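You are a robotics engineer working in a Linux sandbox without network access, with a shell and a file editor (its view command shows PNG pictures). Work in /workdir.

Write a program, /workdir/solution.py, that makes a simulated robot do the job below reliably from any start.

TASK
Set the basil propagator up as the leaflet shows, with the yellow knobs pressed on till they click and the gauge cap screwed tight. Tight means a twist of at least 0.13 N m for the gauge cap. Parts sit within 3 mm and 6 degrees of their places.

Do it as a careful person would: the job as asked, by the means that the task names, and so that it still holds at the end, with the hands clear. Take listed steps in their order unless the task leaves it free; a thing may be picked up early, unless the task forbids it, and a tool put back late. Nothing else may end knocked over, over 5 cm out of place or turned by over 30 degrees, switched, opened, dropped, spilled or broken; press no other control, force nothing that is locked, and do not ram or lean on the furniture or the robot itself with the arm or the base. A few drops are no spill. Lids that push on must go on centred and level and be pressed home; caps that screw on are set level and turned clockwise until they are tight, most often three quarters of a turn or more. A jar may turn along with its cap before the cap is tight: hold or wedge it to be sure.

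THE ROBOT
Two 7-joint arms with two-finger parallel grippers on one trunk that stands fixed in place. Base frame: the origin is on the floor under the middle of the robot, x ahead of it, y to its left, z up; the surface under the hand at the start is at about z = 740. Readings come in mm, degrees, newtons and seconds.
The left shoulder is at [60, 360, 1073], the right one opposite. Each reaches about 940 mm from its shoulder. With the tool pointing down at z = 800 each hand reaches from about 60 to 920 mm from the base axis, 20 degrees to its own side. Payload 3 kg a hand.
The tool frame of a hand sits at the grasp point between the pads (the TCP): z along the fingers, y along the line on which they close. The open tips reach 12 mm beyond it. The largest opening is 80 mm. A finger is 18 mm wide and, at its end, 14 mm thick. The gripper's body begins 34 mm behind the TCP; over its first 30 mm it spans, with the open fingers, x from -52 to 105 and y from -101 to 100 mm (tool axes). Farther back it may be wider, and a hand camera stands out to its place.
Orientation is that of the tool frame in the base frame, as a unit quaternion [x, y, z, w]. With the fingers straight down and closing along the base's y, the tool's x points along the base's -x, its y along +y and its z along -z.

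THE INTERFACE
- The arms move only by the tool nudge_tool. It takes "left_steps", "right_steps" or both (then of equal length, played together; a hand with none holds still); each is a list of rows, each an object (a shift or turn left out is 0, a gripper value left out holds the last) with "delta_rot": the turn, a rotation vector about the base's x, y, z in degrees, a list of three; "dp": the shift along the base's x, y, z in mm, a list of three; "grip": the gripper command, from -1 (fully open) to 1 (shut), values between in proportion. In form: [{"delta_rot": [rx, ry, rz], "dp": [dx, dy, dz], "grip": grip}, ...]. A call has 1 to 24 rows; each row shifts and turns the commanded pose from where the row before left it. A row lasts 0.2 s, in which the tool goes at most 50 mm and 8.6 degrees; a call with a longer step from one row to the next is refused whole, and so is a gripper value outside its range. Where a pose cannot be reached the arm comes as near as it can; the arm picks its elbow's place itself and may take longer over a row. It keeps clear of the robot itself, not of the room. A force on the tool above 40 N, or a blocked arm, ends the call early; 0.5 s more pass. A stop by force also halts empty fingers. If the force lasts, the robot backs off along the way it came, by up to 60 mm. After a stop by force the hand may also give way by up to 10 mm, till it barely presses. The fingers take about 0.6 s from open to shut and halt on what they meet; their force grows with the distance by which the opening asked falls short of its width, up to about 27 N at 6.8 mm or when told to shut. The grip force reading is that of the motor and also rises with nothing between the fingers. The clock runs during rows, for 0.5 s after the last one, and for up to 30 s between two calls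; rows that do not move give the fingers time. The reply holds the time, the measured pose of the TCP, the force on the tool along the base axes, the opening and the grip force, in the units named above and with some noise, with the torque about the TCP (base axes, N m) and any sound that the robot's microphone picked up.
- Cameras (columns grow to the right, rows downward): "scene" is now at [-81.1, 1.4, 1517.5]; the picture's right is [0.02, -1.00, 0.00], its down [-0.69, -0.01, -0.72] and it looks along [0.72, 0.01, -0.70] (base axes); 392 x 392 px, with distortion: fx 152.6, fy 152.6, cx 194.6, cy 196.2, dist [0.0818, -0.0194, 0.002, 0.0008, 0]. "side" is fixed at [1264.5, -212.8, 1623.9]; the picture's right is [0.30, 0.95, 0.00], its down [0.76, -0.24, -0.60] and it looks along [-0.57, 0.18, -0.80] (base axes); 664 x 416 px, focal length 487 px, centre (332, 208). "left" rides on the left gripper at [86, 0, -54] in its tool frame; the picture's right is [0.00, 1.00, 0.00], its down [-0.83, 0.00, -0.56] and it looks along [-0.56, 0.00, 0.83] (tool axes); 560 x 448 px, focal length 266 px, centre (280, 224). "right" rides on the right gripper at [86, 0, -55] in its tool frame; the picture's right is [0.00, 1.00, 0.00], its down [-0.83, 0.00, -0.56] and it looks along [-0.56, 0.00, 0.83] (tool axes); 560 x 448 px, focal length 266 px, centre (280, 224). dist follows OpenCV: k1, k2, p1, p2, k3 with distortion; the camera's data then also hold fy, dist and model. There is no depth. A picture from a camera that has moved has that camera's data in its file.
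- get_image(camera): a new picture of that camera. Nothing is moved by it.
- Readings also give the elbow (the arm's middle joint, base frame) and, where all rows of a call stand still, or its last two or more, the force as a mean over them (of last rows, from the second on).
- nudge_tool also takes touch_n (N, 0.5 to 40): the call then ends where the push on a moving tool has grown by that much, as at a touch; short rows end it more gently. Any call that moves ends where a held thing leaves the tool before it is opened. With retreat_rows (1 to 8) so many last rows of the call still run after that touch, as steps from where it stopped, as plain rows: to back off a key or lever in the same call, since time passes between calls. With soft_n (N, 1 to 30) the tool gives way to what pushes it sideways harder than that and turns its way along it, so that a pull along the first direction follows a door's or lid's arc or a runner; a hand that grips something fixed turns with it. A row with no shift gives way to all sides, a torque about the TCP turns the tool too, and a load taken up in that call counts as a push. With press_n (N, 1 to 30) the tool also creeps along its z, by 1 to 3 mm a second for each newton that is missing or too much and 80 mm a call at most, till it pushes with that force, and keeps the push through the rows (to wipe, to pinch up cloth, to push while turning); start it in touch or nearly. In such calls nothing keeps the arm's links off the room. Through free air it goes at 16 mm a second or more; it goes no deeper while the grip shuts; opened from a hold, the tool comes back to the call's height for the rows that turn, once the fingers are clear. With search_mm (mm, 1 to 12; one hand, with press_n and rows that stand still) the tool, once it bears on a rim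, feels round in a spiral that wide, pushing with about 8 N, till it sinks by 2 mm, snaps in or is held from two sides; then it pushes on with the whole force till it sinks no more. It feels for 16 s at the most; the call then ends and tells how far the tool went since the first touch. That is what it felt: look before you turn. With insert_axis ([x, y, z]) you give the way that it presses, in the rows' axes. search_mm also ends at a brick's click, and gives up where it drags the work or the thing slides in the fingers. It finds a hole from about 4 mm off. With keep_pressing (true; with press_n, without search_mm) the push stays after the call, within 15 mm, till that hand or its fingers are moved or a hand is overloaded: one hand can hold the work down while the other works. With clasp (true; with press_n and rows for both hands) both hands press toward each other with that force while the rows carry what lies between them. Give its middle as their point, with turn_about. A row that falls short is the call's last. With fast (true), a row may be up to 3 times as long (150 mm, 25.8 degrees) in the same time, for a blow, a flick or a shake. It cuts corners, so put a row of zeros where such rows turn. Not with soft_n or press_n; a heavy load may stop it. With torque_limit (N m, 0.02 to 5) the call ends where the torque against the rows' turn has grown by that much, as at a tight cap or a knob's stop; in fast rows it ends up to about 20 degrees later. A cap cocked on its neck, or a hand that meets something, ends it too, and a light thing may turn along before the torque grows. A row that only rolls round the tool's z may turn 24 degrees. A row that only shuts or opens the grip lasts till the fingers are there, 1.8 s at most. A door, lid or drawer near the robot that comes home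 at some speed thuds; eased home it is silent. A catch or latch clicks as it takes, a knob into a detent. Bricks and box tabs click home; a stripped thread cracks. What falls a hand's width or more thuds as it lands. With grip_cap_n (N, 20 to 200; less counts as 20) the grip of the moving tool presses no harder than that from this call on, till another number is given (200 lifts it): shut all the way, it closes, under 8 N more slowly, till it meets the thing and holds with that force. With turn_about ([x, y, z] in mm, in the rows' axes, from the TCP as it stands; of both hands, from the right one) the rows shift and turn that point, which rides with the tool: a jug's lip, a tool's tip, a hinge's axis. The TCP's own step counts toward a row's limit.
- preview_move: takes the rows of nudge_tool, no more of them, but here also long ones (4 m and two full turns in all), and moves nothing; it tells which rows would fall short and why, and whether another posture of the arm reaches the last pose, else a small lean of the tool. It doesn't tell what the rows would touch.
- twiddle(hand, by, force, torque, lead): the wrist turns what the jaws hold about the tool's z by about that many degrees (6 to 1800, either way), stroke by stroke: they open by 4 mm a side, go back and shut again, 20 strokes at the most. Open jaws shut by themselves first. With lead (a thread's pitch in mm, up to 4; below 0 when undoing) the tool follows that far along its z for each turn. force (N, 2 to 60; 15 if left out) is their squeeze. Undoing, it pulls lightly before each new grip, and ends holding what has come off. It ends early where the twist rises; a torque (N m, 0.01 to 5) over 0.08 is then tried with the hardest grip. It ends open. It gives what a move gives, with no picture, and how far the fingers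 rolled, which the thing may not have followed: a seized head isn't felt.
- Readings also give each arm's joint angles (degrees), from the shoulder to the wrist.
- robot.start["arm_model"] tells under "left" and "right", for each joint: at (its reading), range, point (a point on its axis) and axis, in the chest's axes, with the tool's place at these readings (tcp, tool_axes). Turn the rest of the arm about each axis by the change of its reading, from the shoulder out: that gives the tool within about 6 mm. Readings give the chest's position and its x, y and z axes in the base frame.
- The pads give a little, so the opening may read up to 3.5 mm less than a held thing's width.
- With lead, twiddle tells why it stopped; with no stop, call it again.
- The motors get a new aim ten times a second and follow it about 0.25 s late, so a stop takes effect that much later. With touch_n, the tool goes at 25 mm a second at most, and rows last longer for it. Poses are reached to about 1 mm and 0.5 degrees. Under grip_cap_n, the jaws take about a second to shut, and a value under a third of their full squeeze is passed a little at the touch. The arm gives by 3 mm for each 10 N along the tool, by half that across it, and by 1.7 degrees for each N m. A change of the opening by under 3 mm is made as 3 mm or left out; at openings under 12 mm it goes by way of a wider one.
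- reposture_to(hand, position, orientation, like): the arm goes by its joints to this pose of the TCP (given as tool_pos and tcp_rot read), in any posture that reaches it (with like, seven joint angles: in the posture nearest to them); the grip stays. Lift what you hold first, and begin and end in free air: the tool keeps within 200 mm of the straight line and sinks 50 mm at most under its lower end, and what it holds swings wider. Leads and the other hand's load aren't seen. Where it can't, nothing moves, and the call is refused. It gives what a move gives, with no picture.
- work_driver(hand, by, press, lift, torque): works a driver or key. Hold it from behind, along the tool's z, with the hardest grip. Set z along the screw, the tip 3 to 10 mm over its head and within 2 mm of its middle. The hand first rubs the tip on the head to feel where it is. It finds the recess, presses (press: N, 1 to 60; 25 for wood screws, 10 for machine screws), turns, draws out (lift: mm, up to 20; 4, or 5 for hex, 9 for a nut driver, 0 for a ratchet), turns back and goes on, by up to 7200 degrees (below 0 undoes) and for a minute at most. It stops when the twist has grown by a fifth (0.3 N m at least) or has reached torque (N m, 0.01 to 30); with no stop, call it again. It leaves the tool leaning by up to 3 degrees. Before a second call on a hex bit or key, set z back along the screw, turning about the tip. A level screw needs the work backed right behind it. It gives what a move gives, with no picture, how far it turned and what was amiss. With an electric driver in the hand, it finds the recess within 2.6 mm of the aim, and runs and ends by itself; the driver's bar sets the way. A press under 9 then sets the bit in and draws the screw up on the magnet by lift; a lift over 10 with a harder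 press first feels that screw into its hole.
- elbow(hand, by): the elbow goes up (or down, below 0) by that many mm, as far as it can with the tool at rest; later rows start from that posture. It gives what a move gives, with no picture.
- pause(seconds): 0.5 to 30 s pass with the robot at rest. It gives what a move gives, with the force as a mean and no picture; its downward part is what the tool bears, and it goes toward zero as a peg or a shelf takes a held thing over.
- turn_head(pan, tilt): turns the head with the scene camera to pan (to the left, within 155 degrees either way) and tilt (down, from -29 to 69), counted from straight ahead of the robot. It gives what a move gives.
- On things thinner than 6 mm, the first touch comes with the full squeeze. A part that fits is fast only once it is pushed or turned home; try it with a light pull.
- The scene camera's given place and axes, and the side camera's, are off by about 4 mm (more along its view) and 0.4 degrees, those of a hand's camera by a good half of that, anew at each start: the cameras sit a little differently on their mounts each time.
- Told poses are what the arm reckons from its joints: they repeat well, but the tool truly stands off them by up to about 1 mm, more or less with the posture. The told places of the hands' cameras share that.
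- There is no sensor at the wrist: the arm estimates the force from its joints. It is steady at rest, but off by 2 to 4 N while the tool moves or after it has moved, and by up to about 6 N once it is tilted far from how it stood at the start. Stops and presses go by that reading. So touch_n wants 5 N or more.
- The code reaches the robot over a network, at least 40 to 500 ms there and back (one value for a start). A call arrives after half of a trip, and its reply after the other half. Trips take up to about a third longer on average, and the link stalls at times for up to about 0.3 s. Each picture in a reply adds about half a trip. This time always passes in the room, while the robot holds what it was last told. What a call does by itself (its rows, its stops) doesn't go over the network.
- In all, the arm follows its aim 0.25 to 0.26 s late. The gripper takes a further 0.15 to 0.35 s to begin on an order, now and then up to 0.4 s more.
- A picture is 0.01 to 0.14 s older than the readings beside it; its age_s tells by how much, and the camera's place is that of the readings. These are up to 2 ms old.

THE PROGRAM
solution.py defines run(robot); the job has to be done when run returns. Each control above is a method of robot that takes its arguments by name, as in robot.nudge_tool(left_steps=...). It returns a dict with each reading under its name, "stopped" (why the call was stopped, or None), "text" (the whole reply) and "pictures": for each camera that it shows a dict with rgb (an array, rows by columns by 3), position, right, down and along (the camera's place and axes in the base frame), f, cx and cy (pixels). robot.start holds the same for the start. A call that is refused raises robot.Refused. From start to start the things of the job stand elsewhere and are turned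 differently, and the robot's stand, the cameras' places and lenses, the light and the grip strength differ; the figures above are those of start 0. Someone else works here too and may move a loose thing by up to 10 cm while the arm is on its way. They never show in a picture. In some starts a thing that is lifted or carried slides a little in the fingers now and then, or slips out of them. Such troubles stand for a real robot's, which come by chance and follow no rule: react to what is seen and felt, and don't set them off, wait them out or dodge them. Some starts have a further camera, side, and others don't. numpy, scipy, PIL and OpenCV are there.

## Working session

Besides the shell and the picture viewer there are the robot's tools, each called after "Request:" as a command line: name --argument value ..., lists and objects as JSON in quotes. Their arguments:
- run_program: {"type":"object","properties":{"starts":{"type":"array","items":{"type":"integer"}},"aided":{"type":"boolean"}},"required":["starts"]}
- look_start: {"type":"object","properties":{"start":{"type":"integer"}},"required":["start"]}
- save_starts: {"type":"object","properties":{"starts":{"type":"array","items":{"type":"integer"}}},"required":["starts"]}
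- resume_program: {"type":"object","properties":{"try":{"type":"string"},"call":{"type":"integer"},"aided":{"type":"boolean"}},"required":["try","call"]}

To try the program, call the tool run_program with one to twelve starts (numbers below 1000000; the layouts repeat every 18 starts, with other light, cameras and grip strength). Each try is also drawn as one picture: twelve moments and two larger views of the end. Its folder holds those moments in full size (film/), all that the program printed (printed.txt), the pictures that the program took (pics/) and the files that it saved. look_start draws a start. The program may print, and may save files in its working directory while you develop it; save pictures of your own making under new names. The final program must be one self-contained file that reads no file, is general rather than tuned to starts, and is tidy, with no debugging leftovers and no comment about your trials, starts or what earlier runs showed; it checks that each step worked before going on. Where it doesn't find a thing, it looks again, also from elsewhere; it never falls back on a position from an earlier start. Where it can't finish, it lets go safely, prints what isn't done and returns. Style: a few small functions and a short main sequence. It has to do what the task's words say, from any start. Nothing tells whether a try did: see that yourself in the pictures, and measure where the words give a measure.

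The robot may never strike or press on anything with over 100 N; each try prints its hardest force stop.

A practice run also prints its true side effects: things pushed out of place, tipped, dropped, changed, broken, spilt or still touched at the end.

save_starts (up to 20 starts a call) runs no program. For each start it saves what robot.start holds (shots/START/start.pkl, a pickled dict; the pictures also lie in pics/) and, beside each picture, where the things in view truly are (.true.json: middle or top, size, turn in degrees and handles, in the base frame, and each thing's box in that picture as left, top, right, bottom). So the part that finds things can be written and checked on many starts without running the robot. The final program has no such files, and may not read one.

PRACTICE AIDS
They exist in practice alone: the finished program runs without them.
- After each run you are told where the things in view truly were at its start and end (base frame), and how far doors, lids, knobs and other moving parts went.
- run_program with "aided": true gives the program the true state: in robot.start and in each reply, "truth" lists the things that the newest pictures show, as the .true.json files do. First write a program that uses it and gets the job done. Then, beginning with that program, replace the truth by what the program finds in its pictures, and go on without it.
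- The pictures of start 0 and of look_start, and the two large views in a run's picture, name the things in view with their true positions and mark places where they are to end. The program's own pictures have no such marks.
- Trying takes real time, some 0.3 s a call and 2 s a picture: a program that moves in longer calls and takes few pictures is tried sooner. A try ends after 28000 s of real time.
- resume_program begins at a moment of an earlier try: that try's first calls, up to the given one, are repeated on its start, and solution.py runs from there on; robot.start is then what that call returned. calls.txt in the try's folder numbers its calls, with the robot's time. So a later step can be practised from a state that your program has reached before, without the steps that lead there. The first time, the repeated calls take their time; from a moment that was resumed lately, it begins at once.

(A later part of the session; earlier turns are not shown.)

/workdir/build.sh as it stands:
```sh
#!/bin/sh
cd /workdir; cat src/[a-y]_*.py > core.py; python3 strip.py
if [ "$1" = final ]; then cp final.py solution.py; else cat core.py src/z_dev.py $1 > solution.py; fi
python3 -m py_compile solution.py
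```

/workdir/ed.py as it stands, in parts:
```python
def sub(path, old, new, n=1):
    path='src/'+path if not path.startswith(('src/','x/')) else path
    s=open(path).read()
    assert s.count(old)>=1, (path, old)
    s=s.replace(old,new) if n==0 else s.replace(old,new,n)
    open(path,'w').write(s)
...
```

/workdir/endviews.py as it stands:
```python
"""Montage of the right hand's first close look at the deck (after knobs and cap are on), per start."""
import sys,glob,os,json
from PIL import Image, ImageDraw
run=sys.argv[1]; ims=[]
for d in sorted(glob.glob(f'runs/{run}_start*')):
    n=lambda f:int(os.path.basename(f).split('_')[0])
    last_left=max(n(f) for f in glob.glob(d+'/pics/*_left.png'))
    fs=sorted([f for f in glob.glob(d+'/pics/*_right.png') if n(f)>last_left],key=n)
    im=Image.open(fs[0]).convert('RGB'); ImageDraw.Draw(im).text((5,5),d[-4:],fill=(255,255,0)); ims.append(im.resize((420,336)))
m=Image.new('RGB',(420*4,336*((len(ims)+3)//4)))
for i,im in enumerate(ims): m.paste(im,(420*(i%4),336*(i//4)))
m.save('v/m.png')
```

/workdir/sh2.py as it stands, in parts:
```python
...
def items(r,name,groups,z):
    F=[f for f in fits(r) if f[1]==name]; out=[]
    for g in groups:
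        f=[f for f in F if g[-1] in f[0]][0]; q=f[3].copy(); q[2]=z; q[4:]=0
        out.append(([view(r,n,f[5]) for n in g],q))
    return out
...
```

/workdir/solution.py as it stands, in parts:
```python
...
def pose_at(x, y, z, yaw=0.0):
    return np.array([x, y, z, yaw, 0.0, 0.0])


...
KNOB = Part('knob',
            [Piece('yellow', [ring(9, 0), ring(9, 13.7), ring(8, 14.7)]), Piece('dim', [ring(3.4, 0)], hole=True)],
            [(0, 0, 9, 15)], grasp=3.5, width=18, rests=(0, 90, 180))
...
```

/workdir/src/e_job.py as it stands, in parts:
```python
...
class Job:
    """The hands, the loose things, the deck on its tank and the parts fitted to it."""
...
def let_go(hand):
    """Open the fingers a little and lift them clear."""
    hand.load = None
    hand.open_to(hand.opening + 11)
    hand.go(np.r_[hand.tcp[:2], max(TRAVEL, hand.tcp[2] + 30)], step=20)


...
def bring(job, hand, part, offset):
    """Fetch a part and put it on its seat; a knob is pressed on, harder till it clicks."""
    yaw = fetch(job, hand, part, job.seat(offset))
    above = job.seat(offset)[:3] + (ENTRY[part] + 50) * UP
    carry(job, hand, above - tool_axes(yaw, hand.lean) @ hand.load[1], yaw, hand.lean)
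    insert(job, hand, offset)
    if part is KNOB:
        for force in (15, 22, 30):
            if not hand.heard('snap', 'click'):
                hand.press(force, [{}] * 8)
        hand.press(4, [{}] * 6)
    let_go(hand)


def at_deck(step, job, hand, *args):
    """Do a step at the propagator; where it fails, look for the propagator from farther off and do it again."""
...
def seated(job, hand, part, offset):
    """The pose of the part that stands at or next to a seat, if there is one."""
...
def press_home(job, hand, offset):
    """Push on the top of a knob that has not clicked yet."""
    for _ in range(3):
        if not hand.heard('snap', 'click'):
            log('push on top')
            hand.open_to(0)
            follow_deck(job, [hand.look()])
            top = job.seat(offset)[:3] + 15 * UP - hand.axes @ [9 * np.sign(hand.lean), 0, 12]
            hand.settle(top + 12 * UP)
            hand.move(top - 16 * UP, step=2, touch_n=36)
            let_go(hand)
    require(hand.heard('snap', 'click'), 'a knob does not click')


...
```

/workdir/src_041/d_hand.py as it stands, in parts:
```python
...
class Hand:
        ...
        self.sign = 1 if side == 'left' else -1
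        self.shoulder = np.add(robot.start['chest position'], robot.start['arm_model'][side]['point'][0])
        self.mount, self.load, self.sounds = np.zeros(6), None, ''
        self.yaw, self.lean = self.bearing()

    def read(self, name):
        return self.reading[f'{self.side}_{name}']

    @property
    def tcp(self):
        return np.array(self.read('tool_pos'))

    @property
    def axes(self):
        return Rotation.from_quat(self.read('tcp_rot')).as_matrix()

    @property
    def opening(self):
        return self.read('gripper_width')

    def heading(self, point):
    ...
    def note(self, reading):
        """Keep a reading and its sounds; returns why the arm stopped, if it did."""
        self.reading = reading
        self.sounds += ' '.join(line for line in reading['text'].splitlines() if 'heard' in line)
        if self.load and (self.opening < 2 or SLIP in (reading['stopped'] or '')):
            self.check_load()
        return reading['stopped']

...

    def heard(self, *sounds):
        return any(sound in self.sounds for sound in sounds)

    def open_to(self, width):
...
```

```bash
cd /workdir && python - <<'EOF'
from ed import *
sub('d_hand.py', '''    def heard(self, *sounds):
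        return any(sound in self.sounds for sound in sounds)
''', '''    @property
    def clicked(self):
        """Whether a catch was heard to take and has not popped open since."""
        return any(sound in self.sounds.split('pop')[-1] for sound in ('snap', 'click'))
''')
s=open('src/e_job.py').read(); assert s.count("hand.heard('snap', 'click')")==3
open('src/e_job.py','w').write(s.replace("hand.heard('snap', 'click')","hand.clicked"))
sub('e_job.py', '"""Push on the top of a knob that has not clicked yet."""', '"""Push on the top of a knob that has not clicked or has popped up again."""')
EOF
cat > x_pop.py <<'EOF'


def _go(robot):
    """Carry on from the reply in which the knob popped."""
    job = Job(robot); hand = job.left
    hand.mount[:] = [1.0, 0.68, 0.28, 0.07, 0.21, 0.09]
    job.deck = pose_at(623.5, -44.3, 800, 88.6)
    job.fitted = [(KNOB, (-103, -68, 5)), (KNOB, (-103, 68, 5))]
    offset = (103, -68, 5)
    hand.sounds = 'heard: snap'
    print('before', hand.clicked)
    hand.note(robot.start)
    print('after', repr(hand.sounds), hand.clicked)
    if 'pop' not in hand.sounds:
        hand.sounds += 'heard: pop'
    let_go(hand)
    pose = seated(job, hand, KNOB, offset)
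    print('seated', pose)
    at_deck(press_home, job, hand, offset)
    print('end', repr(hand.sounds), hand.clicked, seated(job, hand, KNOB, offset))
_run = _go
EOF
./build.sh x_pop.py; sed -n '/^def press_home/,/^def grip_cap/p' solution.py; f=runs/036_start306/log.txt; n=$(grep -n "push on top" $f | cut -d: -f1); sed -n "$n,$((n+12))p" $f | grep "^#" | sed 's/ J \[[^]]*\]//' | cut -c1-200
```

```text
undefined set()
unused {'_', '__init__'}
 unused in slide_tank {'job'}
long [] lines 1506
def press_home(job, hand, offset):
    """Push on the top of a knob that has not clicked or has popped up again."""
    for _ in range(3):
        if not hand.clicked:
            log('push on top')
            hand.open_to(0)
            follow_deck(job, [hand.look()])
            top = job.seat(offset)[:3] + 15 * UP - hand.axes @ [9 * np.sign(hand.lean), 0, 12]
            hand.settle(top + 12 * UP)
            hand.move(top - 16 * UP, step=2, touch_n=36)
            let_go(hand)
    require(hand.clicked, 'a knob does not click')


def grip_cap(job, hand, depth):
#232 386.9 nudge l n1  [579.0, -97.9, 909.8] F [0.4, -0.4, 1.0] Tz -0.07 w 0.0 
#235 391.1 nudge l n11  [579.4, -97.4, 843.7] F [0.0, 0.0, 1.2] Tz -0.19 w 0.0 
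#236 396.4 nudge l n23 {'touch_n': 36} [580.3, -98.7, 833.4] F [-6.3, 7.4, 34.3] Tz -0.1 w 0.0 heard: snap
#237 398.5 nudge l n1  [581.7, -98.3, 833.8] F [1.3, -0.6, 0.8] Tz -0.09 w 10.9 
#238 400.5 nudge l n7  [579.4, -97.6, 892.9] F [0.4, 0.8, -0.2] Tz -0.12 w 10.9 
#239 401.5 nudge l n2  [581.7, -98.6, 909.8] F [1.3, -0.8, 1.6] Tz -0.05 w 10.9 
#240 403.7 nudge l n1  [581.5, -98.5, 909.5] F [1.1, -0.9, 1.8] Tz -0.04 w 21.1 
#241 408.5 nudge l n21  [848.9, 341.7, 909.6] F [0.3, -0.5, 0.3] Tz 0.04 w 21.1 
```

```bash
cd /workdir && tail -4 solution.py && ls -d runs/04[5-9]* | tail -2
```

```text
    print('seated', pose)
    at_deck(press_home, job, hand, offset)
    print('end', repr(hand.sounds), hand.clicked, seated(job, hand, KNOB, offset))
_run = _go
runs/045_start1045
runs/045_start1047
```

Request:
resume_program --try "045_start1045" --call 198 --aided true

```text
start 1045: the program ran to its end; ended at 380 s after 25 calls; force stops 0; side effects: none; picture: runs/046_start1045/film.png
truly, at the start (base frame, mm): propagator tank middle [761.0, -56.0, 778.0], turned -10.0 degrees; planting deck middle [649.0, 241.0, 758.0], turned -88.0 degrees; level float middle [827.0, 297.0, 796.0], turned -88.0 degrees; seedling pot middle [630.0, -282.0, 766.0], turned -90.0 degrees; basil seedling middle [630.0, -364.0, 780.0], turned -180.0 degrees; clear dome middle [630.0, -449.0, 776.0], turned -90.0 degrees; seedling pot middle [708.0, -282.0, 766.0], turned -90.0 degrees; basil seedling middle [708.0, -364.0, 780.0], turned -145.0 degrees; clear dome middle [708.0, -449.0, 776.0], turned -90.0 degrees; seedling pot middle [786.0, -281.0, 766.0], turned -90.0 degrees; basil seedling middle [786.0, -363.0, 780.0], turned -110.0 degrees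; clear dome middle [786.0, -448.0, 776.0], turned -90.0 degrees; seedling pot middle [864.0, -281.0, 766.0], turned -90.0 degrees; basil seedling middle [864.0, -363.0, 780.0], turned -75.0 degrees; clear dome middle [864.0, -448.0, 776.0], turned -90.0 degrees; locking knob middle [804.0, 356.0, 751.0], turned 156.0 degrees
truly, at the end (base frame, mm): propagator tank middle [624.0, -44.0, 778.0], turned 89.0 degrees; planting deck middle [625.0, -45.0, 814.0], turned -91.0 degrees; level float middle [827.0, 297.0, 796.0], turned -88.0 degrees; seedling pot middle [630.0, -282.0, 766.0], turned -90.0 degrees; basil seedling middle [630.0, -364.0, 780.0], turned -180.0 degrees; clear dome middle [630.0, -449.0, 776.0], turned -90.0 degrees; seedling pot middle [708.0, -282.0, 766.0], turned -90.0 degrees; basil seedling middle [708.0, -364.0, 780.0], turned -145.0 degrees; clear dome middle [708.0, -449.0, 776.0], turned -90.0 degrees; seedling pot middle [786.0, -281.0, 766.0], turned -90.0 degrees; basil seedling middle [786.0, -363.0, 780.0], turned -110.0 degrees; clear dome middle [786.0, -448.0, 776.0], turned -90.0 degrees; seedling pot middle [864.0, -281.0, 766.0], turned -90.0 degrees; basil seedling middle [864.0, -363.0, 780.0], turned -75.0 degrees; clear dome middle [864.0, -448.0, 776.0], turned -90.0 degrees; locking knob middle [693.0, 58.0, 814.0], turned 63.0 degrees
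before True
after 'heard: snapheard: pop' False
seated [692.3  58.6 805.    0.    0.    0. ]
end 'heard: snapheard: popheard: snap' True [692.2  58.4 805.    0.    0.    0. ]
```

```bash
cd /workdir && ./build.sh final && cp -r src src_047 && md5sum solution.py && wc -l solution.py && grep -n -E "\blog\(|dump\(|open\(|pickle|truth|_pk|start [0-9]|trial" solution.py; diff <(cat runs/043_start1039/solution.py) solution.py
```

```text
undefined set()
unused {'__init__', '_'}
 unused in slide_tank {'job'}
long [] lines 1506
860c75dbde3dd0d85e60c87e11555090  solution.py
1506 solution.py
575,576c575,578
<     def heard(self, *sounds):
<         return any(sound in self.sounds for sound in sounds)
---
>     @property
>     def clicked(self):
>         """Whether a catch was heard to take and has not popped open since."""
>         return any(sound in self.sounds.split('pop')[-1] for sound in ('snap', 'click'))
848a851,852
> # The height over its seat to which a part is lowered; at a pot the fingertips must stay off the deck.
> RELEASE = {KNOB: -2, FLOAT: 0, CAP: -2, POT: 1.3, SEEDLING: 0, DOME: 0}
1205c1209,1211
<     """Look at the held part and its seat from two heights; returns where its foot is to go."""
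---
>     """Look at the held part and its seat from two heights; returns where its foot is to go.
> 
>     Nothing guides a seedling or a dome to its place, so its creep along the pads is taken up too."""
1209c1215,1219
<         views.append(hand.check_load().without([hand.held]))
---
>         view = hand.check_load()
>         if part in (SEEDLING, DOME) and not views:
>             pose, _ = fit([view], part, hand.held.pose, [2, 2, 2, 0, 0, 0], 4)
>             hand.hold(part, np.r_[pose[:2], hand.held.pose[2:]])
>         views.append(view.without([hand.held]))
1226c1236
<         short = hand.lower(goal - 2 * UP * (part in (KNOB, CAP)))
---
>         short = hand.lower(goal + RELEASE[part] * UP)
1240c1250
<             if not hand.heard('snap', 'click'):
---
>             if not hand.clicked:
1281c1291
<     """Push on the top of a knob that has not clicked yet."""
---
>     """Push on the top of a knob that has not clicked or has popped up again."""
1283c1293
<         if not hand.heard('snap', 'click'):
---
>         if not hand.clicked:
1290c1300
<     require(hand.heard('snap', 'click'), 'a knob does not click')
---
>     require(hand.clicked, 'a knob does not click')
```

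Request:
run_program --starts '[1048,1049,1050,1051,1052,1053,1054,1055,1056,1057,1058,1059]'

```text
start 1048: the program ran to its end; ended at 1401 s after 756 calls; force stops 0; side effects: none; picture: runs/047_start1048/film.png
truly, at the start (base frame, mm): propagator tank middle [745.0, -22.0, 778.0], turned -85.0 degrees; planting deck middle [646.0, 290.0, 758.0], turned 86.0 degrees; level float middle [840.0, 344.0, 796.0], turned -92.0 degrees; seedling pot middle [586.0, -225.0, 766.0], turned -89.0 degrees; basil seedling middle [588.0, -307.0, 780.0], turned -179.0 degrees; clear dome middle [589.0, -392.0, 776.0], turned -89.0 degrees; seedling pot middle [664.0, -223.0, 766.0], turned -89.0 degrees; basil seedling middle [666.0, -305.0, 780.0], turned -144.0 degrees; clear dome middle [667.0, -390.0, 776.0], turned -89.0 degrees; seedling pot middle [742.0, -222.0, 766.0], turned -89.0 degrees; basil seedling middle [744.0, -304.0, 780.0], turned -109.0 degrees; clear dome middle [745.0, -389.0, 776.0], turned -89.0 degrees; seedling pot middle [820.0, -221.0, 766.0], turned -89.0 degrees; basil seedling middle [822.0, -303.0, 780.0], turned -74.0 degrees; clear dome middle [823.0, -388.0, 776.0], turned -89.0 degrees; locking knob middle [774.0, 300.0, 751.0], turned 13.0 degrees
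truly, at the end (base frame, mm): propagator tank middle [615.0, 15.0, 778.0], turned -91.0 degrees; planting deck middle [615.0, 16.0, 814.0], turned 90.0 degrees; level float middle [614.0, 15.0, 793.0], turned -122.0 degrees; seedling pot middle [655.0, -36.0, 794.0], turned -66.0 degrees; basil seedling middle [655.0, -38.0, 811.0], turned 161.0 degrees; clear dome middle [573.0, -37.0, 838.0], turned -54.0 degrees; seedling pot middle [574.0, 70.0, 794.0], turned -32.0 degrees; basil seedling middle [657.0, 69.0, 811.0], turned -134.0 degrees; clear dome middle [574.0, 69.0, 838.0], turned -47.0 degrees; seedling pot middle [573.0, -37.0, 794.0], turned -148.0 degrees; basil seedling middle [574.0, 69.0, 811.0], turned -25.0 degrees; clear dome middle [654.0, -37.0, 838.0], turned -58.0 degrees; seedling pot middle [656.0, 69.0, 794.0], turned -114.0 degrees; basil seedling middle [573.0, -37.0, 811.0], turned -66.0 degrees; clear dome middle [656.0, 68.0, 838.0], turned -51.0 degrees; locking knob middle [684.0, 117.0, 814.0], turned -92.0 degrees
The propagator is set up.

start 1049: the program ran to its end; ended at 1592 s after 788 calls; force stops 0; side effects: none; picture: runs/047_start1049/film.png
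truly, at the start (base frame, mm): propagator tank middle [779.0, -46.0, 778.0], turned -70.0 degrees; planting deck middle [667.0, 253.0, 758.0], turned -89.0 degrees; level float middle [846.0, 306.0, 796.0], turned -89.0 degrees; seedling pot middle [611.0, -274.0, 766.0], turned -86.0 degrees; basil seedling middle [618.0, -355.0, 780.0], turned -176.0 degrees; clear dome middle [624.0, -440.0, 776.0], turned -86.0 degrees; seedling pot middle [689.0, -268.0, 766.0], turned -86.0 degrees; basil seedling middle [695.0, -349.0, 780.0], turned -141.0 degrees; clear dome middle [702.0, -434.0, 776.0], turned -86.0 degrees; seedling pot middle [767.0, -261.0, 766.0], turned -86.0 degrees; basil seedling middle [773.0, -343.0, 780.0], turned -106.0 degrees; clear dome middle [780.0, -428.0, 776.0], turned -86.0 degrees; seedling pot middle [845.0, -255.0, 766.0], turned -86.0 degrees; basil seedling middle [851.0, -337.0, 780.0], turned -71.0 degrees; clear dome middle [858.0, -422.0, 776.0], turned -86.0 degrees; locking knob middle [874.0, 260.0, 751.0], turned 114.0 degrees
truly, at the end (base frame, mm): propagator tank middle [641.0, -34.0, 778.0], turned -92.0 degrees; planting deck middle [640.0, -34.0, 814.0], turned -91.0 degrees; level float middle [640.0, -34.0, 793.0], turned -131.0 degrees; seedling pot middle [680.0, -88.0, 794.0], turned -61.0 degrees; basil seedling middle [599.0, -86.0, 811.0], turned -169.0 degrees; clear dome middle [601.0, 20.0, 838.0], turned -42.0 degrees; seedling pot middle [600.0, 19.0, 794.0], turned -109.0 degrees; basil seedling middle [600.0, 20.0, 811.0], turned -57.0 degrees; clear dome middle [680.0, -88.0, 838.0], turned -56.0 degrees; seedling pot middle [598.0, -87.0, 794.0], turned -147.0 degrees; basil seedling middle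 [680.0, -88.0, 811.0], turned -123.0 degrees; clear dome middle [682.0, 19.0, 838.0], turned -49.0 degrees; seedling pot middle [682.0, 18.0, 794.0], turned -113.0 degrees; basil seedling middle [682.0, 18.0, 811.0], turned -61.0 degrees; clear dome middle [599.0, -88.0, 838.0], turned -54.0 degrees; locking knob middle [575.0, 70.0, 814.0], turned 88.0 degrees
The propagator is set up.

start 1050: the program ran to its end; ended at 1409 s after 791 calls; force stops 0; side effects: none; picture: runs/047_start1050/film.png
truly, at the start (base frame, mm): propagator tank middle [694.0, -96.0, 778.0], turned 29.0 degrees; planting deck middle [661.0, 198.0, 758.0], turned -92.0 degrees; level float middle [843.0, 242.0, 796.0], turned -92.0 degrees; seedling pot middle [620.0, -311.0, 766.0], turned -93.0 degrees; basil seedling middle [615.0, -393.0, 780.0], turned 177.0 degrees; clear dome middle [610.0, -478.0, 776.0], turned -93.0 degrees; seedling pot middle [698.0, -315.0, 766.0], turned -93.0 degrees; basil seedling middle [693.0, -397.0, 780.0], turned -148.0 degrees; clear dome middle [688.0, -482.0, 776.0], turned -93.0 degrees; seedling pot middle [776.0, -320.0, 766.0], turned -93.0 degrees; basil seedling middle [771.0, -402.0, 780.0], turned -113.0 degrees; clear dome middle [766.0, -487.0, 776.0], turned -93.0 degrees; seedling pot middle [854.0, -324.0, 766.0], turned -93.0 degrees; basil seedling middle [849.0, -406.0, 780.0], turned -78.0 degrees; clear dome middle [844.0, -491.0, 776.0], turned -93.0 degrees; locking knob middle [793.0, 240.0, 751.0], turned -168.0 degrees
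truly, at the end (base frame, mm): propagator tank middle [641.0, -88.0, 778.0], turned 90.0 degrees; planting deck middle [642.0, -88.0, 814.0], turned -90.0 degrees; level float middle [642.0, -88.0, 793.0], turned -131.0 degrees; seedling pot middle [684.0, -36.0, 794.0], turned -30.0 degrees; basil seedling middle [683.0, -35.0, 811.0], turned -162.0 degrees; clear dome middle [601.0, -141.0, 838.0], turned -59.0 degrees; seedling pot middle [602.0, -35.0, 794.0], turned -66.0 degrees; basil seedling middle [682.0, -141.0, 811.0], turned -156.0 degrees; clear dome middle [602.0, -35.0, 838.0], turned -51.0 degrees; seedling pot middle [602.0, -140.0, 794.0], turned -153.0 degrees; basil seedling middle [601.0, -35.0, 811.0], turned -119.0 degrees; clear dome middle [684.0, -141.0, 838.0], turned -67.0 degrees; seedling pot middle [683.0, -141.0, 794.0], turned -147.0 degrees; basil seedling middle [601.0, -141.0, 811.0], turned -63.0 degrees; clear dome middle [684.0, -36.0, 838.0], turned -56.0 degrees; locking knob middle [710.0, 14.0, 814.0], turned -157.0 degrees
Trouble: the dome is not where it was seen.
The propagator is set up.

start 1051: the program ran to its end; ended at 1328 s after 786 calls; force stops 0; side effects: none; picture: runs/047_start1051/film.png
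truly, at the start (base frame, mm): propagator tank middle [716.0, 17.0, 778.0], turned -176.0 degrees; planting deck middle [670.0, 291.0, 758.0], turned -90.0 degrees; level float middle [850.0, 341.0, 796.0], turned -90.0 degrees; seedling pot middle [621.0, -202.0, 766.0], turned -95.0 degrees; basil seedling middle [614.0, -283.0, 780.0], turned 175.0 degrees; clear dome middle [607.0, -368.0, 776.0], turned -95.0 degrees; seedling pot middle [699.0, -208.0, 766.0], turned -95.0 degrees; basil seedling middle [692.0, -290.0, 780.0], turned -150.0 degrees; clear dome middle [685.0, -375.0, 776.0], turned -95.0 degrees; seedling pot middle [776.0, -215.0, 766.0], turned -95.0 degrees; basil seedling middle [770.0, -296.0, 780.0], turned -115.0 degrees; clear dome middle [762.0, -381.0, 776.0], turned -95.0 degrees; seedling pot middle [854.0, -221.0, 766.0], turned -95.0 degrees; basil seedling middle [847.0, -303.0, 780.0], turned -80.0 degrees; clear dome middle [840.0, -388.0, 776.0], turned -95.0 degrees; locking knob middle [882.0, 407.0, 751.0], turned 48.0 degrees
truly, at the end (base frame, mm): propagator tank middle [648.0, -1.0, 778.0], turned -88.0 degrees; planting deck middle [648.0, -1.0, 814.0], turned -87.0 degrees; level float middle [648.0, -1.0, 793.0], turned -129.0 degrees; seedling pot middle [686.0, 53.0, 794.0], turned -27.0 degrees; basil seedling middle [687.0, 54.0, 811.0], turned -169.0 degrees; clear dome middle [686.0, 54.0, 838.0], turned -61.0 degrees; seedling pot middle [692.0, -52.0, 794.0], turned -122.0 degrees; basil seedling middle [693.0, -52.0, 811.0], turned -170.0 degrees; clear dome middle [692.0, -52.0, 838.0], turned -68.0 degrees; seedling pot middle [605.0, 50.0, 794.0], turned -9.0 degrees; basil seedling middle [605.0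, 50.0, 811.0], turned -22.0 degrees; clear dome middle [605.0, 50.0, 838.0], turned -57.0 degrees; seedling pot middle [609.0, -56.0, 794.0], turned -127.0 degrees; basil seedling middle [609.0, -55.0, 811.0], turned -75.0 degrees; clear dome middle [610.0, -56.0, 838.0], turned -64.0 degrees; locking knob middle [584.0, -107.0, 814.0], turned 18.0 degrees
The propagator is set up.

start 1052: the program ran to its end; ended at 1428 s after 765 calls; force stops 0; side effects: none; picture: runs/047_start1052/film.png
truly, at the start (base frame, mm): propagator tank middle [672.0, -47.0, 778.0], turned -100.0 degrees; planting deck middle [679.0, 243.0, 758.0], turned -90.0 degrees; level float middle [859.0, 295.0, 796.0], turned -90.0 degrees; seedling pot middle [612.0, -275.0, 766.0], turned -91.0 degrees; basil seedling middle [610.0, -357.0, 780.0], turned 179.0 degrees; clear dome middle [608.0, -442.0, 776.0], turned -91.0 degrees; seedling pot middle [690.0, -277.0, 766.0], turned -91.0 degrees; basil seedling middle [688.0, -359.0, 780.0], turned -146.0 degrees; clear dome middle [686.0, -444.0, 776.0], turned -91.0 degrees; seedling pot middle [768.0, -279.0, 766.0], turned -91.0 degrees; basil seedling middle [766.0, -361.0, 780.0], turned -111.0 degrees; clear dome middle [764.0, -446.0, 776.0], turned -91.0 degrees; seedling pot middle [846.0, -281.0, 766.0], turned -91.0 degrees; basil seedling middle [844.0, -363.0, 780.0], turned -76.0 degrees; clear dome middle [842.0, -448.0, 776.0], turned -91.0 degrees; locking knob middle [813.0, 368.0, 751.0], turned -158.0 degrees
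truly, at the end (base frame, mm): propagator tank middle [643.0, -46.0, 778.0], turned -91.0 degrees; planting deck middle [643.0, -46.0, 814.0], turned -91.0 degrees; level float middle [644.0, -46.0, 793.0], turned -130.0 degrees; seedling pot middle [683.0, -100.0, 794.0], turned -67.0 degrees; basil seedling middle [685.0, 6.0, 811.0], turned -172.0 degrees; clear dome middle [601.0, -100.0, 838.0], turned -57.0 degrees; seedling pot middle [601.0, -99.0, 794.0], turned -153.0 degrees; basil seedling middle [684.0, -100.0, 811.0], turned -164.0 degrees; clear dome middle [603.0, 7.0, 838.0], turned -50.0 degrees; seedling pot middle [604.0, 7.0, 794.0], turned -174.0 degrees; basil seedling middle [603.0, 7.0, 811.0], turned -27.0 degrees; clear dome middle [682.0, -101.0, 838.0], turned -62.0 degrees; seedling pot middle [686.0, 6.0, 794.0], turned -116.0 degrees; basil seedling middle [601.0, -99.0, 811.0], turned -71.0 degrees; clear dome middle [686.0, 6.0, 838.0], turned -54.0 degrees; locking knob middle [713.0, 56.0, 814.0], turned 86.0 degrees
The propagator is set up.

start 1053: the program ran to its end; ended at 1294 s after 717 calls; force stops 0; side effects: none; picture: runs/047_start1053/film.png
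truly, at the start (base frame, mm): propagator tank middle [761.0, -92.0, 778.0], turned -162.0 degrees; planting deck middle [653.0, 192.0, 758.0], turned -88.0 degrees; level float middle [831.0, 248.0, 796.0], turned -88.0 degrees; seedling pot middle [625.0, -309.0, 766.0], turned -94.0 degrees; basil seedling middle [620.0, -391.0, 780.0], turned 176.0 degrees; clear dome middle [615.0, -475.0, 776.0], turned -94.0 degrees; seedling pot middle [703.0, -314.0, 766.0], turned -94.0 degrees; basil seedling middle [698.0, -395.0, 780.0], turned -149.0 degrees; clear dome middle [693.0, -480.0, 776.0], turned -94.0 degrees; seedling pot middle [781.0, -318.0, 766.0], turned -94.0 degrees; basil seedling middle [776.0, -400.0, 780.0], turned -114.0 degrees; clear dome middle [770.0, -485.0, 776.0], turned -94.0 degrees; seedling pot middle [859.0, -323.0, 766.0], turned -94.0 degrees; basil seedling middle [854.0, -405.0, 780.0], turned -79.0 degrees; clear dome middle [848.0, -490.0, 776.0], turned -94.0 degrees; locking knob middle [908.0, 258.0, 747.0], turned 150.0 degrees
truly, at the end (base frame, mm): propagator tank middle [630.0, -84.0, 778.0], turned -89.0 degrees; planting deck middle [631.0, -85.0, 814.0], turned -89.0 degrees; level float middle [629.0, -83.0, 793.0], turned -108.0 degrees; seedling pot middle [671.0, -31.0, 794.0], turned -30.0 degrees; basil seedling middle [670.0, -31.0, 811.0], turned -162.0 degrees; clear dome middle [589.0, -139.0, 838.0], turned -59.0 degrees; seedling pot middle [588.0, -32.0, 794.0], turned -76.0 degrees; basil seedling middle [672.0, -138.0, 811.0], turned -155.0 degrees; clear dome middle [588.0, -33.0, 838.0], turned -51.0 degrees; seedling pot middle [673.0, -137.0, 794.0], turned -117.0 degrees; basil seedling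 middle [588.0, -32.0, 811.0], turned -118.0 degrees; clear dome middle [673.0, -138.0, 838.0], turned -64.0 degrees; seedling pot middle [589.0, -139.0, 794.0], turned -123.0 degrees; basil seedling middle [589.0, -139.0, 811.0], turned -63.0 degrees; clear dome middle [671.0, -31.0, 838.0], turned -56.0 degrees; locking knob middle [560.0, 18.0, 814.0], turned 117.0 degrees
The propagator is set up.

start 1054: the program ran to its end; ended at 1266 s after 791 calls; force stops 0; side effects: none; picture: runs/047_start1054/film.png
truly, at the start (base frame, mm): propagator tank middle [766.0, 4.0, 778.0], turned -21.0 degrees; planting deck middle [656.0, 297.0, 758.0], turned -92.0 degrees; level float middle [838.0, 340.0, 796.0], turned -92.0 degrees; seedling pot middle [584.0, -217.0, 766.0], turned -90.0 degrees; basil seedling middle [583.0, -299.0, 780.0], turned 180.0 degrees; clear dome middle [583.0, -384.0, 776.0], turned -90.0 degrees; seedling pot middle [662.0, -217.0, 766.0], turned -90.0 degrees; basil seedling middle [661.0, -299.0, 780.0], turned -145.0 degrees; clear dome middle [661.0, -384.0, 776.0], turned -90.0 degrees; seedling pot middle [740.0, -217.0, 766.0], turned -90.0 degrees; basil seedling middle [739.0, -299.0, 780.0], turned -110.0 degrees; clear dome middle [739.0, -384.0, 776.0], turned -90.0 degrees; seedling pot middle [818.0, -217.0, 766.0], turned -90.0 degrees; basil seedling middle [817.0, -299.0, 780.0], turned -75.0 degrees; clear dome middle [817.0, -384.0, 776.0], turned -90.0 degrees; locking knob middle [783.0, 318.0, 751.0], turned -4.0 degrees
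truly, at the end (base frame, mm): propagator tank middle [609.0, 10.0, 778.0], turned 91.0 degrees; planting deck middle [609.0, 9.0, 814.0], turned -89.0 degrees; level float middle [609.0, 11.0, 793.0], turned -113.0 degrees; seedling pot middle [568.0, 60.0, 794.0], turned 45.0 degrees; basil seedling middle [649.0, 63.0, 811.0], turned -173.0 degrees; clear dome middle [569.0, -45.0, 838.0], turned -56.0 degrees; seedling pot middle [569.0, -45.0, 794.0], turned -152.0 degrees; basil seedling middle [650.0, -44.0, 811.0], turned -163.0 degrees; clear dome middle [569.0, 60.0, 838.0], turned -49.0 degrees; seedling pot middle [651.0, -44.0, 794.0], turned -114.0 degrees; basil seedling middle [568.0, 60.0, 811.0], turned -26.0 degrees; clear dome middle [651.0, -44.0, 838.0], turned -72.0 degrees; seedling pot middle [650.0, 62.0, 794.0], turned -116.0 degrees; basil seedling middle [570.0, -44.0, 811.0], turned -68.0 degrees; clear dome middle [648.0, 62.0, 838.0], turned -52.0 degrees; locking knob middle [676.0, 114.0, 814.0], turned -12.0 degrees
Trouble: the dome is not where it was seen.
The propagator is set up.

start 1055: the program ran to its end; ended at 1075 s after 693 calls; force stops 0; side effects: none; picture: runs/047_start1055/film.png
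truly, at the start (base frame, mm): propagator tank middle [809.0, -38.0, 778.0], turned -84.0 degrees; planting deck middle [661.0, 251.0, 758.0], turned -93.0 degrees; level float middle [843.0, 292.0, 796.0], turned -93.0 degrees; seedling pot middle [624.0, -266.0, 766.0], turned -84.0 degrees; basil seedling middle [632.0, -347.0, 780.0], turned -174.0 degrees; clear dome middle [641.0, -432.0, 776.0], turned -84.0 degrees; seedling pot middle [701.0, -258.0, 766.0], turned -84.0 degrees; basil seedling middle [710.0, -339.0, 780.0], turned -139.0 degrees; clear dome middle [718.0, -424.0, 776.0], turned -84.0 degrees; seedling pot middle [779.0, -250.0, 766.0], turned -84.0 degrees; basil seedling middle [787.0, -331.0, 780.0], turned -104.0 degrees; clear dome middle [796.0, -416.0, 776.0], turned -84.0 degrees; seedling pot middle [856.0, -242.0, 766.0], turned -84.0 degrees; basil seedling middle [865.0, -323.0, 780.0], turned -69.0 degrees; clear dome middle [873.0, -408.0, 776.0], turned -84.0 degrees; locking knob middle [786.0, 292.0, 751.0], turned 156.0 degrees
truly, at the end (base frame, mm): propagator tank middle [638.0, -40.0, 778.0], turned -87.0 degrees; planting deck middle [638.0, -40.0, 814.0], turned -87.0 degrees; level float middle [640.0, -39.0, 793.0], turned -120.0 degrees; seedling pot middle [675.0, 15.0, 794.0], turned -23.0 degrees; basil seedling middle [594.0, 10.0, 811.0], turned 179.0 degrees; clear dome middle [594.0, 10.0, 838.0], turned -42.0 degrees; seedling pot middle [682.0, -92.0, 794.0], turned -120.0 degrees; basil seedling middle [682.0, -92.0, 811.0], turned -147.0 degrees; clear dome middle [683.0, -92.0, 838.0], turned -56.0 degrees; seedling pot middle [600.0, -96.0, 794.0], turned -147.0 degrees; basil seedling middle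 [676.0, 14.0, 811.0], turned -85.0 degrees; clear dome middle [676.0, 15.0, 838.0], turned -49.0 degrees; seedling pot middle [594.0, 10.0, 794.0], turned -79.0 degrees; basil seedling middle [600.0, -95.0, 811.0], turned -56.0 degrees; clear dome middle [601.0, -96.0, 838.0], turned -54.0 degrees; locking knob middle [701.0, 67.0, 814.0], turned 171.0 degrees
The propagator is set up.

start 1056: the program ran to its end; ended at 1498 s after 876 calls; force stops 0; side effects: none; picture: runs/047_start1056/film.png
truly, at the start (base frame, mm): propagator tank middle [838.0, -54.0, 778.0], turned -100.0 degrees; planting deck middle [659.0, 237.0, 758.0], turned -89.0 degrees; level float middle [838.0, 290.0, 796.0], turned -89.0 degrees; seedling pot middle [620.0, -258.0, 766.0], turned -92.0 degrees; basil seedling middle [618.0, -340.0, 780.0], turned 178.0 degrees; clear dome middle [615.0, -425.0, 776.0], turned -92.0 degrees; seedling pot middle [698.0, -261.0, 766.0], turned -92.0 degrees; basil seedling middle [695.0, -343.0, 780.0], turned -147.0 degrees; clear dome middle [693.0, -428.0, 776.0], turned -92.0 degrees; seedling pot middle [776.0, -263.0, 766.0], turned -92.0 degrees; basil seedling middle [773.0, -345.0, 780.0], turned -112.0 degrees; clear dome middle [771.0, -430.0, 776.0], turned -92.0 degrees; seedling pot middle [854.0, -265.0, 766.0], turned -92.0 degrees; basil seedling middle [851.0, -347.0, 780.0], turned -77.0 degrees; clear dome middle [849.0, -432.0, 776.0], turned -92.0 degrees; locking knob middle [910.0, 240.0, 747.0], turned -78.0 degrees
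truly, at the end (base frame, mm): propagator tank middle [636.0, -45.0, 778.0], turned -89.0 degrees; planting deck middle [637.0, -45.0, 814.0], turned -89.0 degrees; level float middle [636.0, -46.0, 793.0], turned -128.0 degrees; seedling pot middle [678.0, 9.0, 794.0], turned -32.0 degrees; basil seedling middle [678.0, 9.0, 811.0], turned -164.0 degrees; clear dome middle [597.0, -99.0, 838.0], turned -60.0 degrees; seedling pot middle [595.0, 8.0, 794.0], turned -66.0 degrees; basil seedling middle [678.0, -97.0, 811.0], turned -166.0 degrees; clear dome middle [596.0, 9.0, 838.0], turned -51.0 degrees; seedling pot middle [678.0, -97.0, 794.0], turned -176.0 degrees; basil seedling middle [595.0, 8.0, 811.0], turned -19.0 degrees; clear dome middle [679.0, -98.0, 838.0], turned -63.0 degrees; seedling pot middle [597.0, -98.0, 794.0], turned -123.0 degrees; basil seedling middle [597.0, -99.0, 811.0], turned -73.0 degrees; clear dome middle [678.0, 9.0, 838.0], turned -55.0 degrees; locking knob middle [567.0, 57.0, 814.0], turned -121.0 degrees
Trouble: the tank is not where it was seen.
The propagator is set up.

start 1057: the program ran to its end; ended at 1286 s after 771 calls; force stops 0; side effects: none; picture: runs/047_start1057/film.png
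truly, at the start (base frame, mm): propagator tank middle [785.0, -24.0, 778.0], turned 174.0 degrees; planting deck middle [648.0, 234.0, 758.0], turned -89.0 degrees; level float middle [827.0, 288.0, 796.0], turned -89.0 degrees; seedling pot middle [619.0, -254.0, 766.0], turned -97.0 degrees; basil seedling middle [609.0, -335.0, 780.0], turned 173.0 degrees; clear dome middle [599.0, -419.0, 776.0], turned -97.0 degrees; seedling pot middle [696.0, -263.0, 766.0], turned -97.0 degrees; basil seedling middle [686.0, -344.0, 780.0], turned -152.0 degrees; clear dome middle [676.0, -429.0, 776.0], turned -97.0 degrees; seedling pot middle [773.0, -272.0, 766.0], turned -97.0 degrees; basil seedling middle [764.0, -354.0, 780.0], turned -117.0 degrees; clear dome middle [753.0, -438.0, 776.0], turned -97.0 degrees; seedling pot middle [851.0, -282.0, 766.0], turned -97.0 degrees; basil seedling middle [841.0, -363.0, 780.0], turned -82.0 degrees; clear dome middle [831.0, -447.0, 776.0], turned -97.0 degrees; locking knob middle [892.0, 259.0, 747.0], turned 36.0 degrees
truly, at the end (base frame, mm): propagator tank middle [625.0, -56.0, 778.0], turned -89.0 degrees; planting deck middle [625.0, -56.0, 814.0], turned -88.0 degrees; level float middle [625.0, -55.0, 793.0], turned -128.0 degrees; seedling pot middle [586.0, -111.0, 794.0], turned -169.0 degrees; basil seedling middle [665.0, -2.0, 811.0], turned -169.0 degrees; clear dome middle [663.0, -2.0, 838.0], turned -60.0 degrees; seedling pot middle [583.0, -6.0, 794.0], turned -71.0 degrees; basil seedling middle [668.0, -108.0, 811.0], turned -171.0 degrees; clear dome middle [667.0, -110.0, 838.0], turned -68.0 degrees; seedling pot middle [667.0, -108.0, 794.0], turned -122.0 degrees; basil seedling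 middle [583.0, -5.0, 811.0], turned -124.0 degrees; clear dome middle [582.0, -6.0, 838.0], turned -57.0 degrees; seedling pot middle [664.0, -2.0, 794.0], turned -113.0 degrees; basil seedling middle [586.0, -111.0, 811.0], turned -66.0 degrees; clear dome middle [585.0, -111.0, 838.0], turned -65.0 degrees; locking knob middle [555.0, 46.0, 814.0], turned 1.0 degrees
Trouble: the pot is not where it was seen.
The propagator is set up.

start 1058: the program ran to its end; ended at 1357 s after 846 calls; force stops 0; side effects: none; picture: runs/047_start1058/film.png
truly, at the start (base frame, mm): propagator tank middle [694.0, -78.0, 778.0], turned 9.0 degrees; planting deck middle [681.0, 241.0, 758.0], turned -91.0 degrees; level float middle [862.0, 288.0, 796.0], turned -91.0 degrees; seedling pot middle [601.0, -262.0, 766.0], turned -91.0 degrees; basil seedling middle [599.0, -344.0, 780.0], turned 179.0 degrees; clear dome middle [597.0, -429.0, 776.0], turned -91.0 degrees; seedling pot middle [679.0, -264.0, 766.0], turned -91.0 degrees; basil seedling middle [677.0, -346.0, 780.0], turned -146.0 degrees; clear dome middle [675.0, -431.0, 776.0], turned -91.0 degrees; seedling pot middle [757.0, -266.0, 766.0], turned -91.0 degrees; basil seedling middle [755.0, -348.0, 780.0], turned -111.0 degrees; clear dome middle [753.0, -433.0, 776.0], turned -91.0 degrees; seedling pot middle [835.0, -268.0, 766.0], turned -91.0 degrees; basil seedling middle [833.0, -350.0, 780.0], turned -76.0 degrees; clear dome middle [831.0, -435.0, 776.0], turned -91.0 degrees; locking knob middle [896.0, 338.0, 751.0], turned -57.0 degrees
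truly, at the end (base frame, mm): propagator tank middle [632.0, -44.0, 778.0], turned 91.0 degrees; planting deck middle [632.0, -44.0, 814.0], turned -88.0 degrees; level float middle [633.0, -46.0, 793.0], turned -131.0 degrees; seedling pot middle [675.0, -96.0, 794.0], turned -67.0 degrees; basil seedling middle [671.0, 9.0, 811.0], turned -162.0 degrees; clear dome middle [593.0, -97.0, 838.0], turned -56.0 degrees; seedling pot middle [590.0, 9.0, 794.0], turned -6.0 degrees; basil seedling middle [675.0, -97.0, 811.0], turned -164.0 degrees; clear dome middle [590.0, 8.0, 838.0], turned -50.0 degrees; seedling pot middle [592.0, -97.0, 794.0], turned -153.0 degrees; basil seedling middle [590.0, 8.0, 811.0], turned -18.0 degrees; clear dome middle [675.0, -96.0, 838.0], turned -61.0 degrees; seedling pot middle [671.0, 10.0, 794.0], turned -111.0 degrees; basil seedling middle [592.0, -97.0, 811.0], turned -62.0 degrees; clear dome middle [671.0, 10.0, 838.0], turned -54.0 degrees; locking knob middle [561.0, 57.0, 814.0], turned -77.0 degrees
Trouble: the tank is not where it was seen.
The propagator is set up.

start 1059: the program ran to its end; ended at 1429 s after 760 calls; force stops 0; side effects: none; picture: runs/047_start1059/film.png
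truly, at the start (base frame, mm): propagator tank middle [737.0, -60.0, 778.0], turned 86.0 degrees; planting deck middle [665.0, 237.0, 758.0], turned -87.0 degrees; level float middle [843.0, 295.0, 796.0], turned -87.0 degrees; seedling pot middle [593.0, -273.0, 766.0], turned -91.0 degrees; basil seedling middle [592.0, -355.0, 780.0], turned 179.0 degrees; clear dome middle [591.0, -440.0, 776.0], turned -91.0 degrees; seedling pot middle [671.0, -274.0, 766.0], turned -91.0 degrees; basil seedling middle [670.0, -356.0, 780.0], turned -146.0 degrees; clear dome middle [669.0, -441.0, 776.0], turned -91.0 degrees; seedling pot middle [749.0, -275.0, 766.0], turned -91.0 degrees; basil seedling middle [748.0, -357.0, 780.0], turned -111.0 degrees; clear dome middle [747.0, -442.0, 776.0], turned -91.0 degrees; seedling pot middle [827.0, -276.0, 766.0], turned -91.0 degrees; basil seedling middle [826.0, -358.0, 780.0], turned -76.0 degrees; clear dome middle [825.0, -443.0, 776.0], turned -91.0 degrees; locking knob middle [864.0, 363.0, 751.0], turned 92.0 degrees
truly, at the end (base frame, mm): propagator tank middle [618.0, -52.0, 778.0], turned 92.0 degrees; planting deck middle [619.0, -52.0, 814.0], turned -88.0 degrees; level float middle [618.0, -52.0, 793.0], turned -128.0 degrees; seedling pot middle [661.0, -104.0, 794.0], turned -66.0 degrees; basil seedling middle [658.0, 2.0, 811.0], turned -160.0 degrees; clear dome middle [580.0, -106.0, 838.0], turned -56.0 degrees; seedling pot middle [576.0, 1.0, 794.0], turned -64.0 degrees; basil seedling middle [661.0, -104.0, 811.0], turned -163.0 degrees; clear dome middle [576.0, 1.0, 838.0], turned -48.0 degrees; seedling pot middle [580.0, -106.0, 794.0], turned -152.0 degrees; basil seedling middle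 [576.0, 1.0, 811.0], turned -114.0 degrees; clear dome middle [660.0, -104.0, 838.0], turned -61.0 degrees; seedling pot middle [659.0, 3.0, 794.0], turned -114.0 degrees; basil seedling middle [580.0, -106.0, 811.0], turned -59.0 degrees; clear dome middle [659.0, 3.0, 838.0], turned -53.0 degrees; locking knob middle [683.0, 53.0, 814.0], turned 68.0 degrees
The propagator is set up.
```

```bash
cd /workdir && md5sum solution.py runs/047_start1048/solution.py && cat > t_end047.py <<'EOF'
import numpy as np
# start: tank xy, deck (x, y, yaw), float, knob, pots, seedlings, domes
T={
1048:((615,15),(615,16,90),(614,15),(684,117),[(655,-36),(574,70),(573,-37),(656,69)],[(655,-38),(657,69),(574,69),(573,-37)],[(573,-37),(574,69),(654,-37),(656,68)]),
1049:((641,-34),(640,-34,-91),(640,-34),(575,70),[(680,-88),(600,19),(598,-87),(682,18)],[(599,-86),(600,20),(680,-88),(682,18)],[(601,20),(680,-88),(682,19),(599,-88)]),
1050:((641,-88),(642,-88,-90),(642,-88),(710,14),[(684,-36),(602,-35),(602,-140),(683,-141)],[(683,-35),(682,-141),(601,-35),(601,-141)],[(601,-141),(602,-35),(684,-141),(684,-36)]),
1051:((648,-1),(648,-1,-87),(648,-1),(584,-107),[(686,53),(692,-52),(605,50),(609,-56)],[(687,54),(693,-52),(605,50),(609,-55)],[(686,54),(692,-52),(605,50),(610,-56)]),
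1052:((643,-46),(643,-46,-91),(644,-46),(713,56),[(683,-100),(601,-99),(604,7),(686,6)],[(685,6),(684,-100),(603,7),(601,-99)],[(601,-100),(603,7),(682,-101),(686,6)]),
1053:((630,-84),(631,-85,-89),(629,-83),(560,18),[(671,-31),(588,-32),(673,-137),(589,-139)],[(670,-31),(672,-138),(588,-32),(589,-139)],[(589,-139),(588,-33),(673,-138),(671,-31)]),
1054:((609,10),(609,9,-89),(609,11),(676,114),[(568,60),(569,-45),(651,-44),(650,62)],[(649,63),(650,-44),(568,60),(570,-44)],[(569,-45),(569,60),(651,-44),(648,62)]),
1055:((638,-40),(638,-40,-87),(640,-39),(701,67),[(675,15),(682,-92),(600,-96),(594,10)],[(594,10),(682,-92),(676,14),(600,-95)],[(594,10),(683,-92),(676,15),(601,-96)]),
1056:((636,-45),(637,-45,-89),(636,-46),(567,57),[(678,9),(595,8),(678,-97),(597,-98)],[(678,9),(678,-97),(595,8),(597,-99)],[(597,-99),(596,9),(679,-98),(678,9)]),
1057:((625,-56),(625,-56,-88),(625,-55),(555,46),[(586,-111),(583,-6),(667,-108),(664,-2)],[(665,-2),(668,-108),(583,-5),(586,-111)],[(663,-2),(667,-110),(582,-6),(585,-111)]),
1058:((632,-44),(632,-44,-88),(633,-46),(561,57),[(675,-96),(590,9),(592,-97),(671,10)],[(671,9),(675,-97),(590,8),(592,-97)],[(593,-97),(590,8),(675,-96),(671,10)]),
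1059:((618,-52),(619,-52,-88),(618,-52),(683,53),[(661,-104),(576,1),(580,-106),(659,3)],[(658,2),(661,-104),(576,1),(580,-106)],[(580,-106),(576,1),(660,-104),(659,3)]),
}
for s,(tank,deck,fl,knob,pots,seeds,domes) in T.items():
    a=np.radians((deck[2]+90+90)%180-90); R=np.array([[np.cos(a),-np.sin(a)],[np.sin(a),np.cos(a)]])
    grid=lambda x,y:np.array([deck[:2]+R@(i*x,j*y) for i in(1,-1) for j in(1,-1)])
    def off(ps,g):
        d=np.linalg.norm(np.array(ps)[:,None]-g,axis=2); assert len(set(d.argmin(1)))==len(ps); return round(d.min(1).max(),1)
    H=grid(41,53); n=lambda p,q:round(float(np.hypot(p[0]-q[0],p[1]-q[1])),1)
    print(s,'deck/tank',n(deck,tank),'float/deck',n(fl,deck),'float/tank',n(fl,tank),'knob',off([knob],grid(68,103)),'pots',off(pots,H),'seedlings',off(seeds,H),'domes',off(domes,H),'| to own pot',off(seeds,np.array(pots)),off(domes,np.array(pots)))
EOF
python t_end047.py; python endviews.py 047
```

```text
860c75dbde3dd0d85e60c87e11555090  solution.py
860c75dbde3dd0d85e60c87e11555090  runs/047_start1048/solution.py
1048 deck/tank 1.0 float/deck 1.4 float/tank 1.0 knob 2.2 pots 1.4 seedlings 1.4 domes 2.0 | to own pot 2.0 1.4
1049 deck/tank 1.0 float/deck 0.0 float/tank 1.0 knob 1.2 pots 0.7 seedlings 1.0 domes 2.0 | to own pot 1.4 1.4
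1050 deck/tank 1.0 float/deck 0.0 float/tank 1.0 knob 1.0 pots 1.4 seedlings 1.0 domes 1.4 | to own pot 1.4 1.4
1051 deck/tank 0.0 float/deck 0.0 float/tank 0.0 knob 1.5 pots 1.1 seedlings 1.4 domes 0.8 | to own pot 1.4 1.0
1052 deck/tank 0.0 float/deck 1.0 float/tank 1.0 knob 0.3 pots 1.3 seedlings 1.0 domes 1.7 | to own pot 1.0 1.4
1053 deck/tank 1.4 float/deck 2.8 float/tank 1.4 knob 1.7 pots 2.0 seedlings 2.0 domes 2.0 | to own pot 1.4 1.0
1054 deck/tank 1.0 float/deck 2.0 float/tank 1.0 knob 1.2 pots 1.6 seedlings 1.6 domes 2.3 | to own pot 1.4 2.0
1055 deck/tank 0.0 float/deck 2.2 float/tank 2.2 knob 0.8 pots 1.3 seedlings 1.3 domes 1.8 | to own pot 1.4 1.0
1056 deck/tank 1.0 float/deck 1.4 float/tank 1.0 knob 0.3 pots 1.0 seedlings 1.0 domes 2.0 | to own pot 1.0 1.4
1057 deck/tank 0.0 float/deck 1.0 float/tank 1.0 knob 2.1 pots 1.7 seedlings 1.0 domes 2.6 | to own pot 1.0 2.0
1058 deck/tank 0.0 float/deck 2.2 float/tank 2.2 knob 0.7 pots 1.7 seedlings 1.6 domes 1.4 | to own pot 1.0 1.0
1059 deck/tank 1.0 float/deck 1.0 float/tank 0.0 knob 0.5 pots 1.5 seedlings 1.5 domes 1.9 | to own pot 1.4 1.0
```

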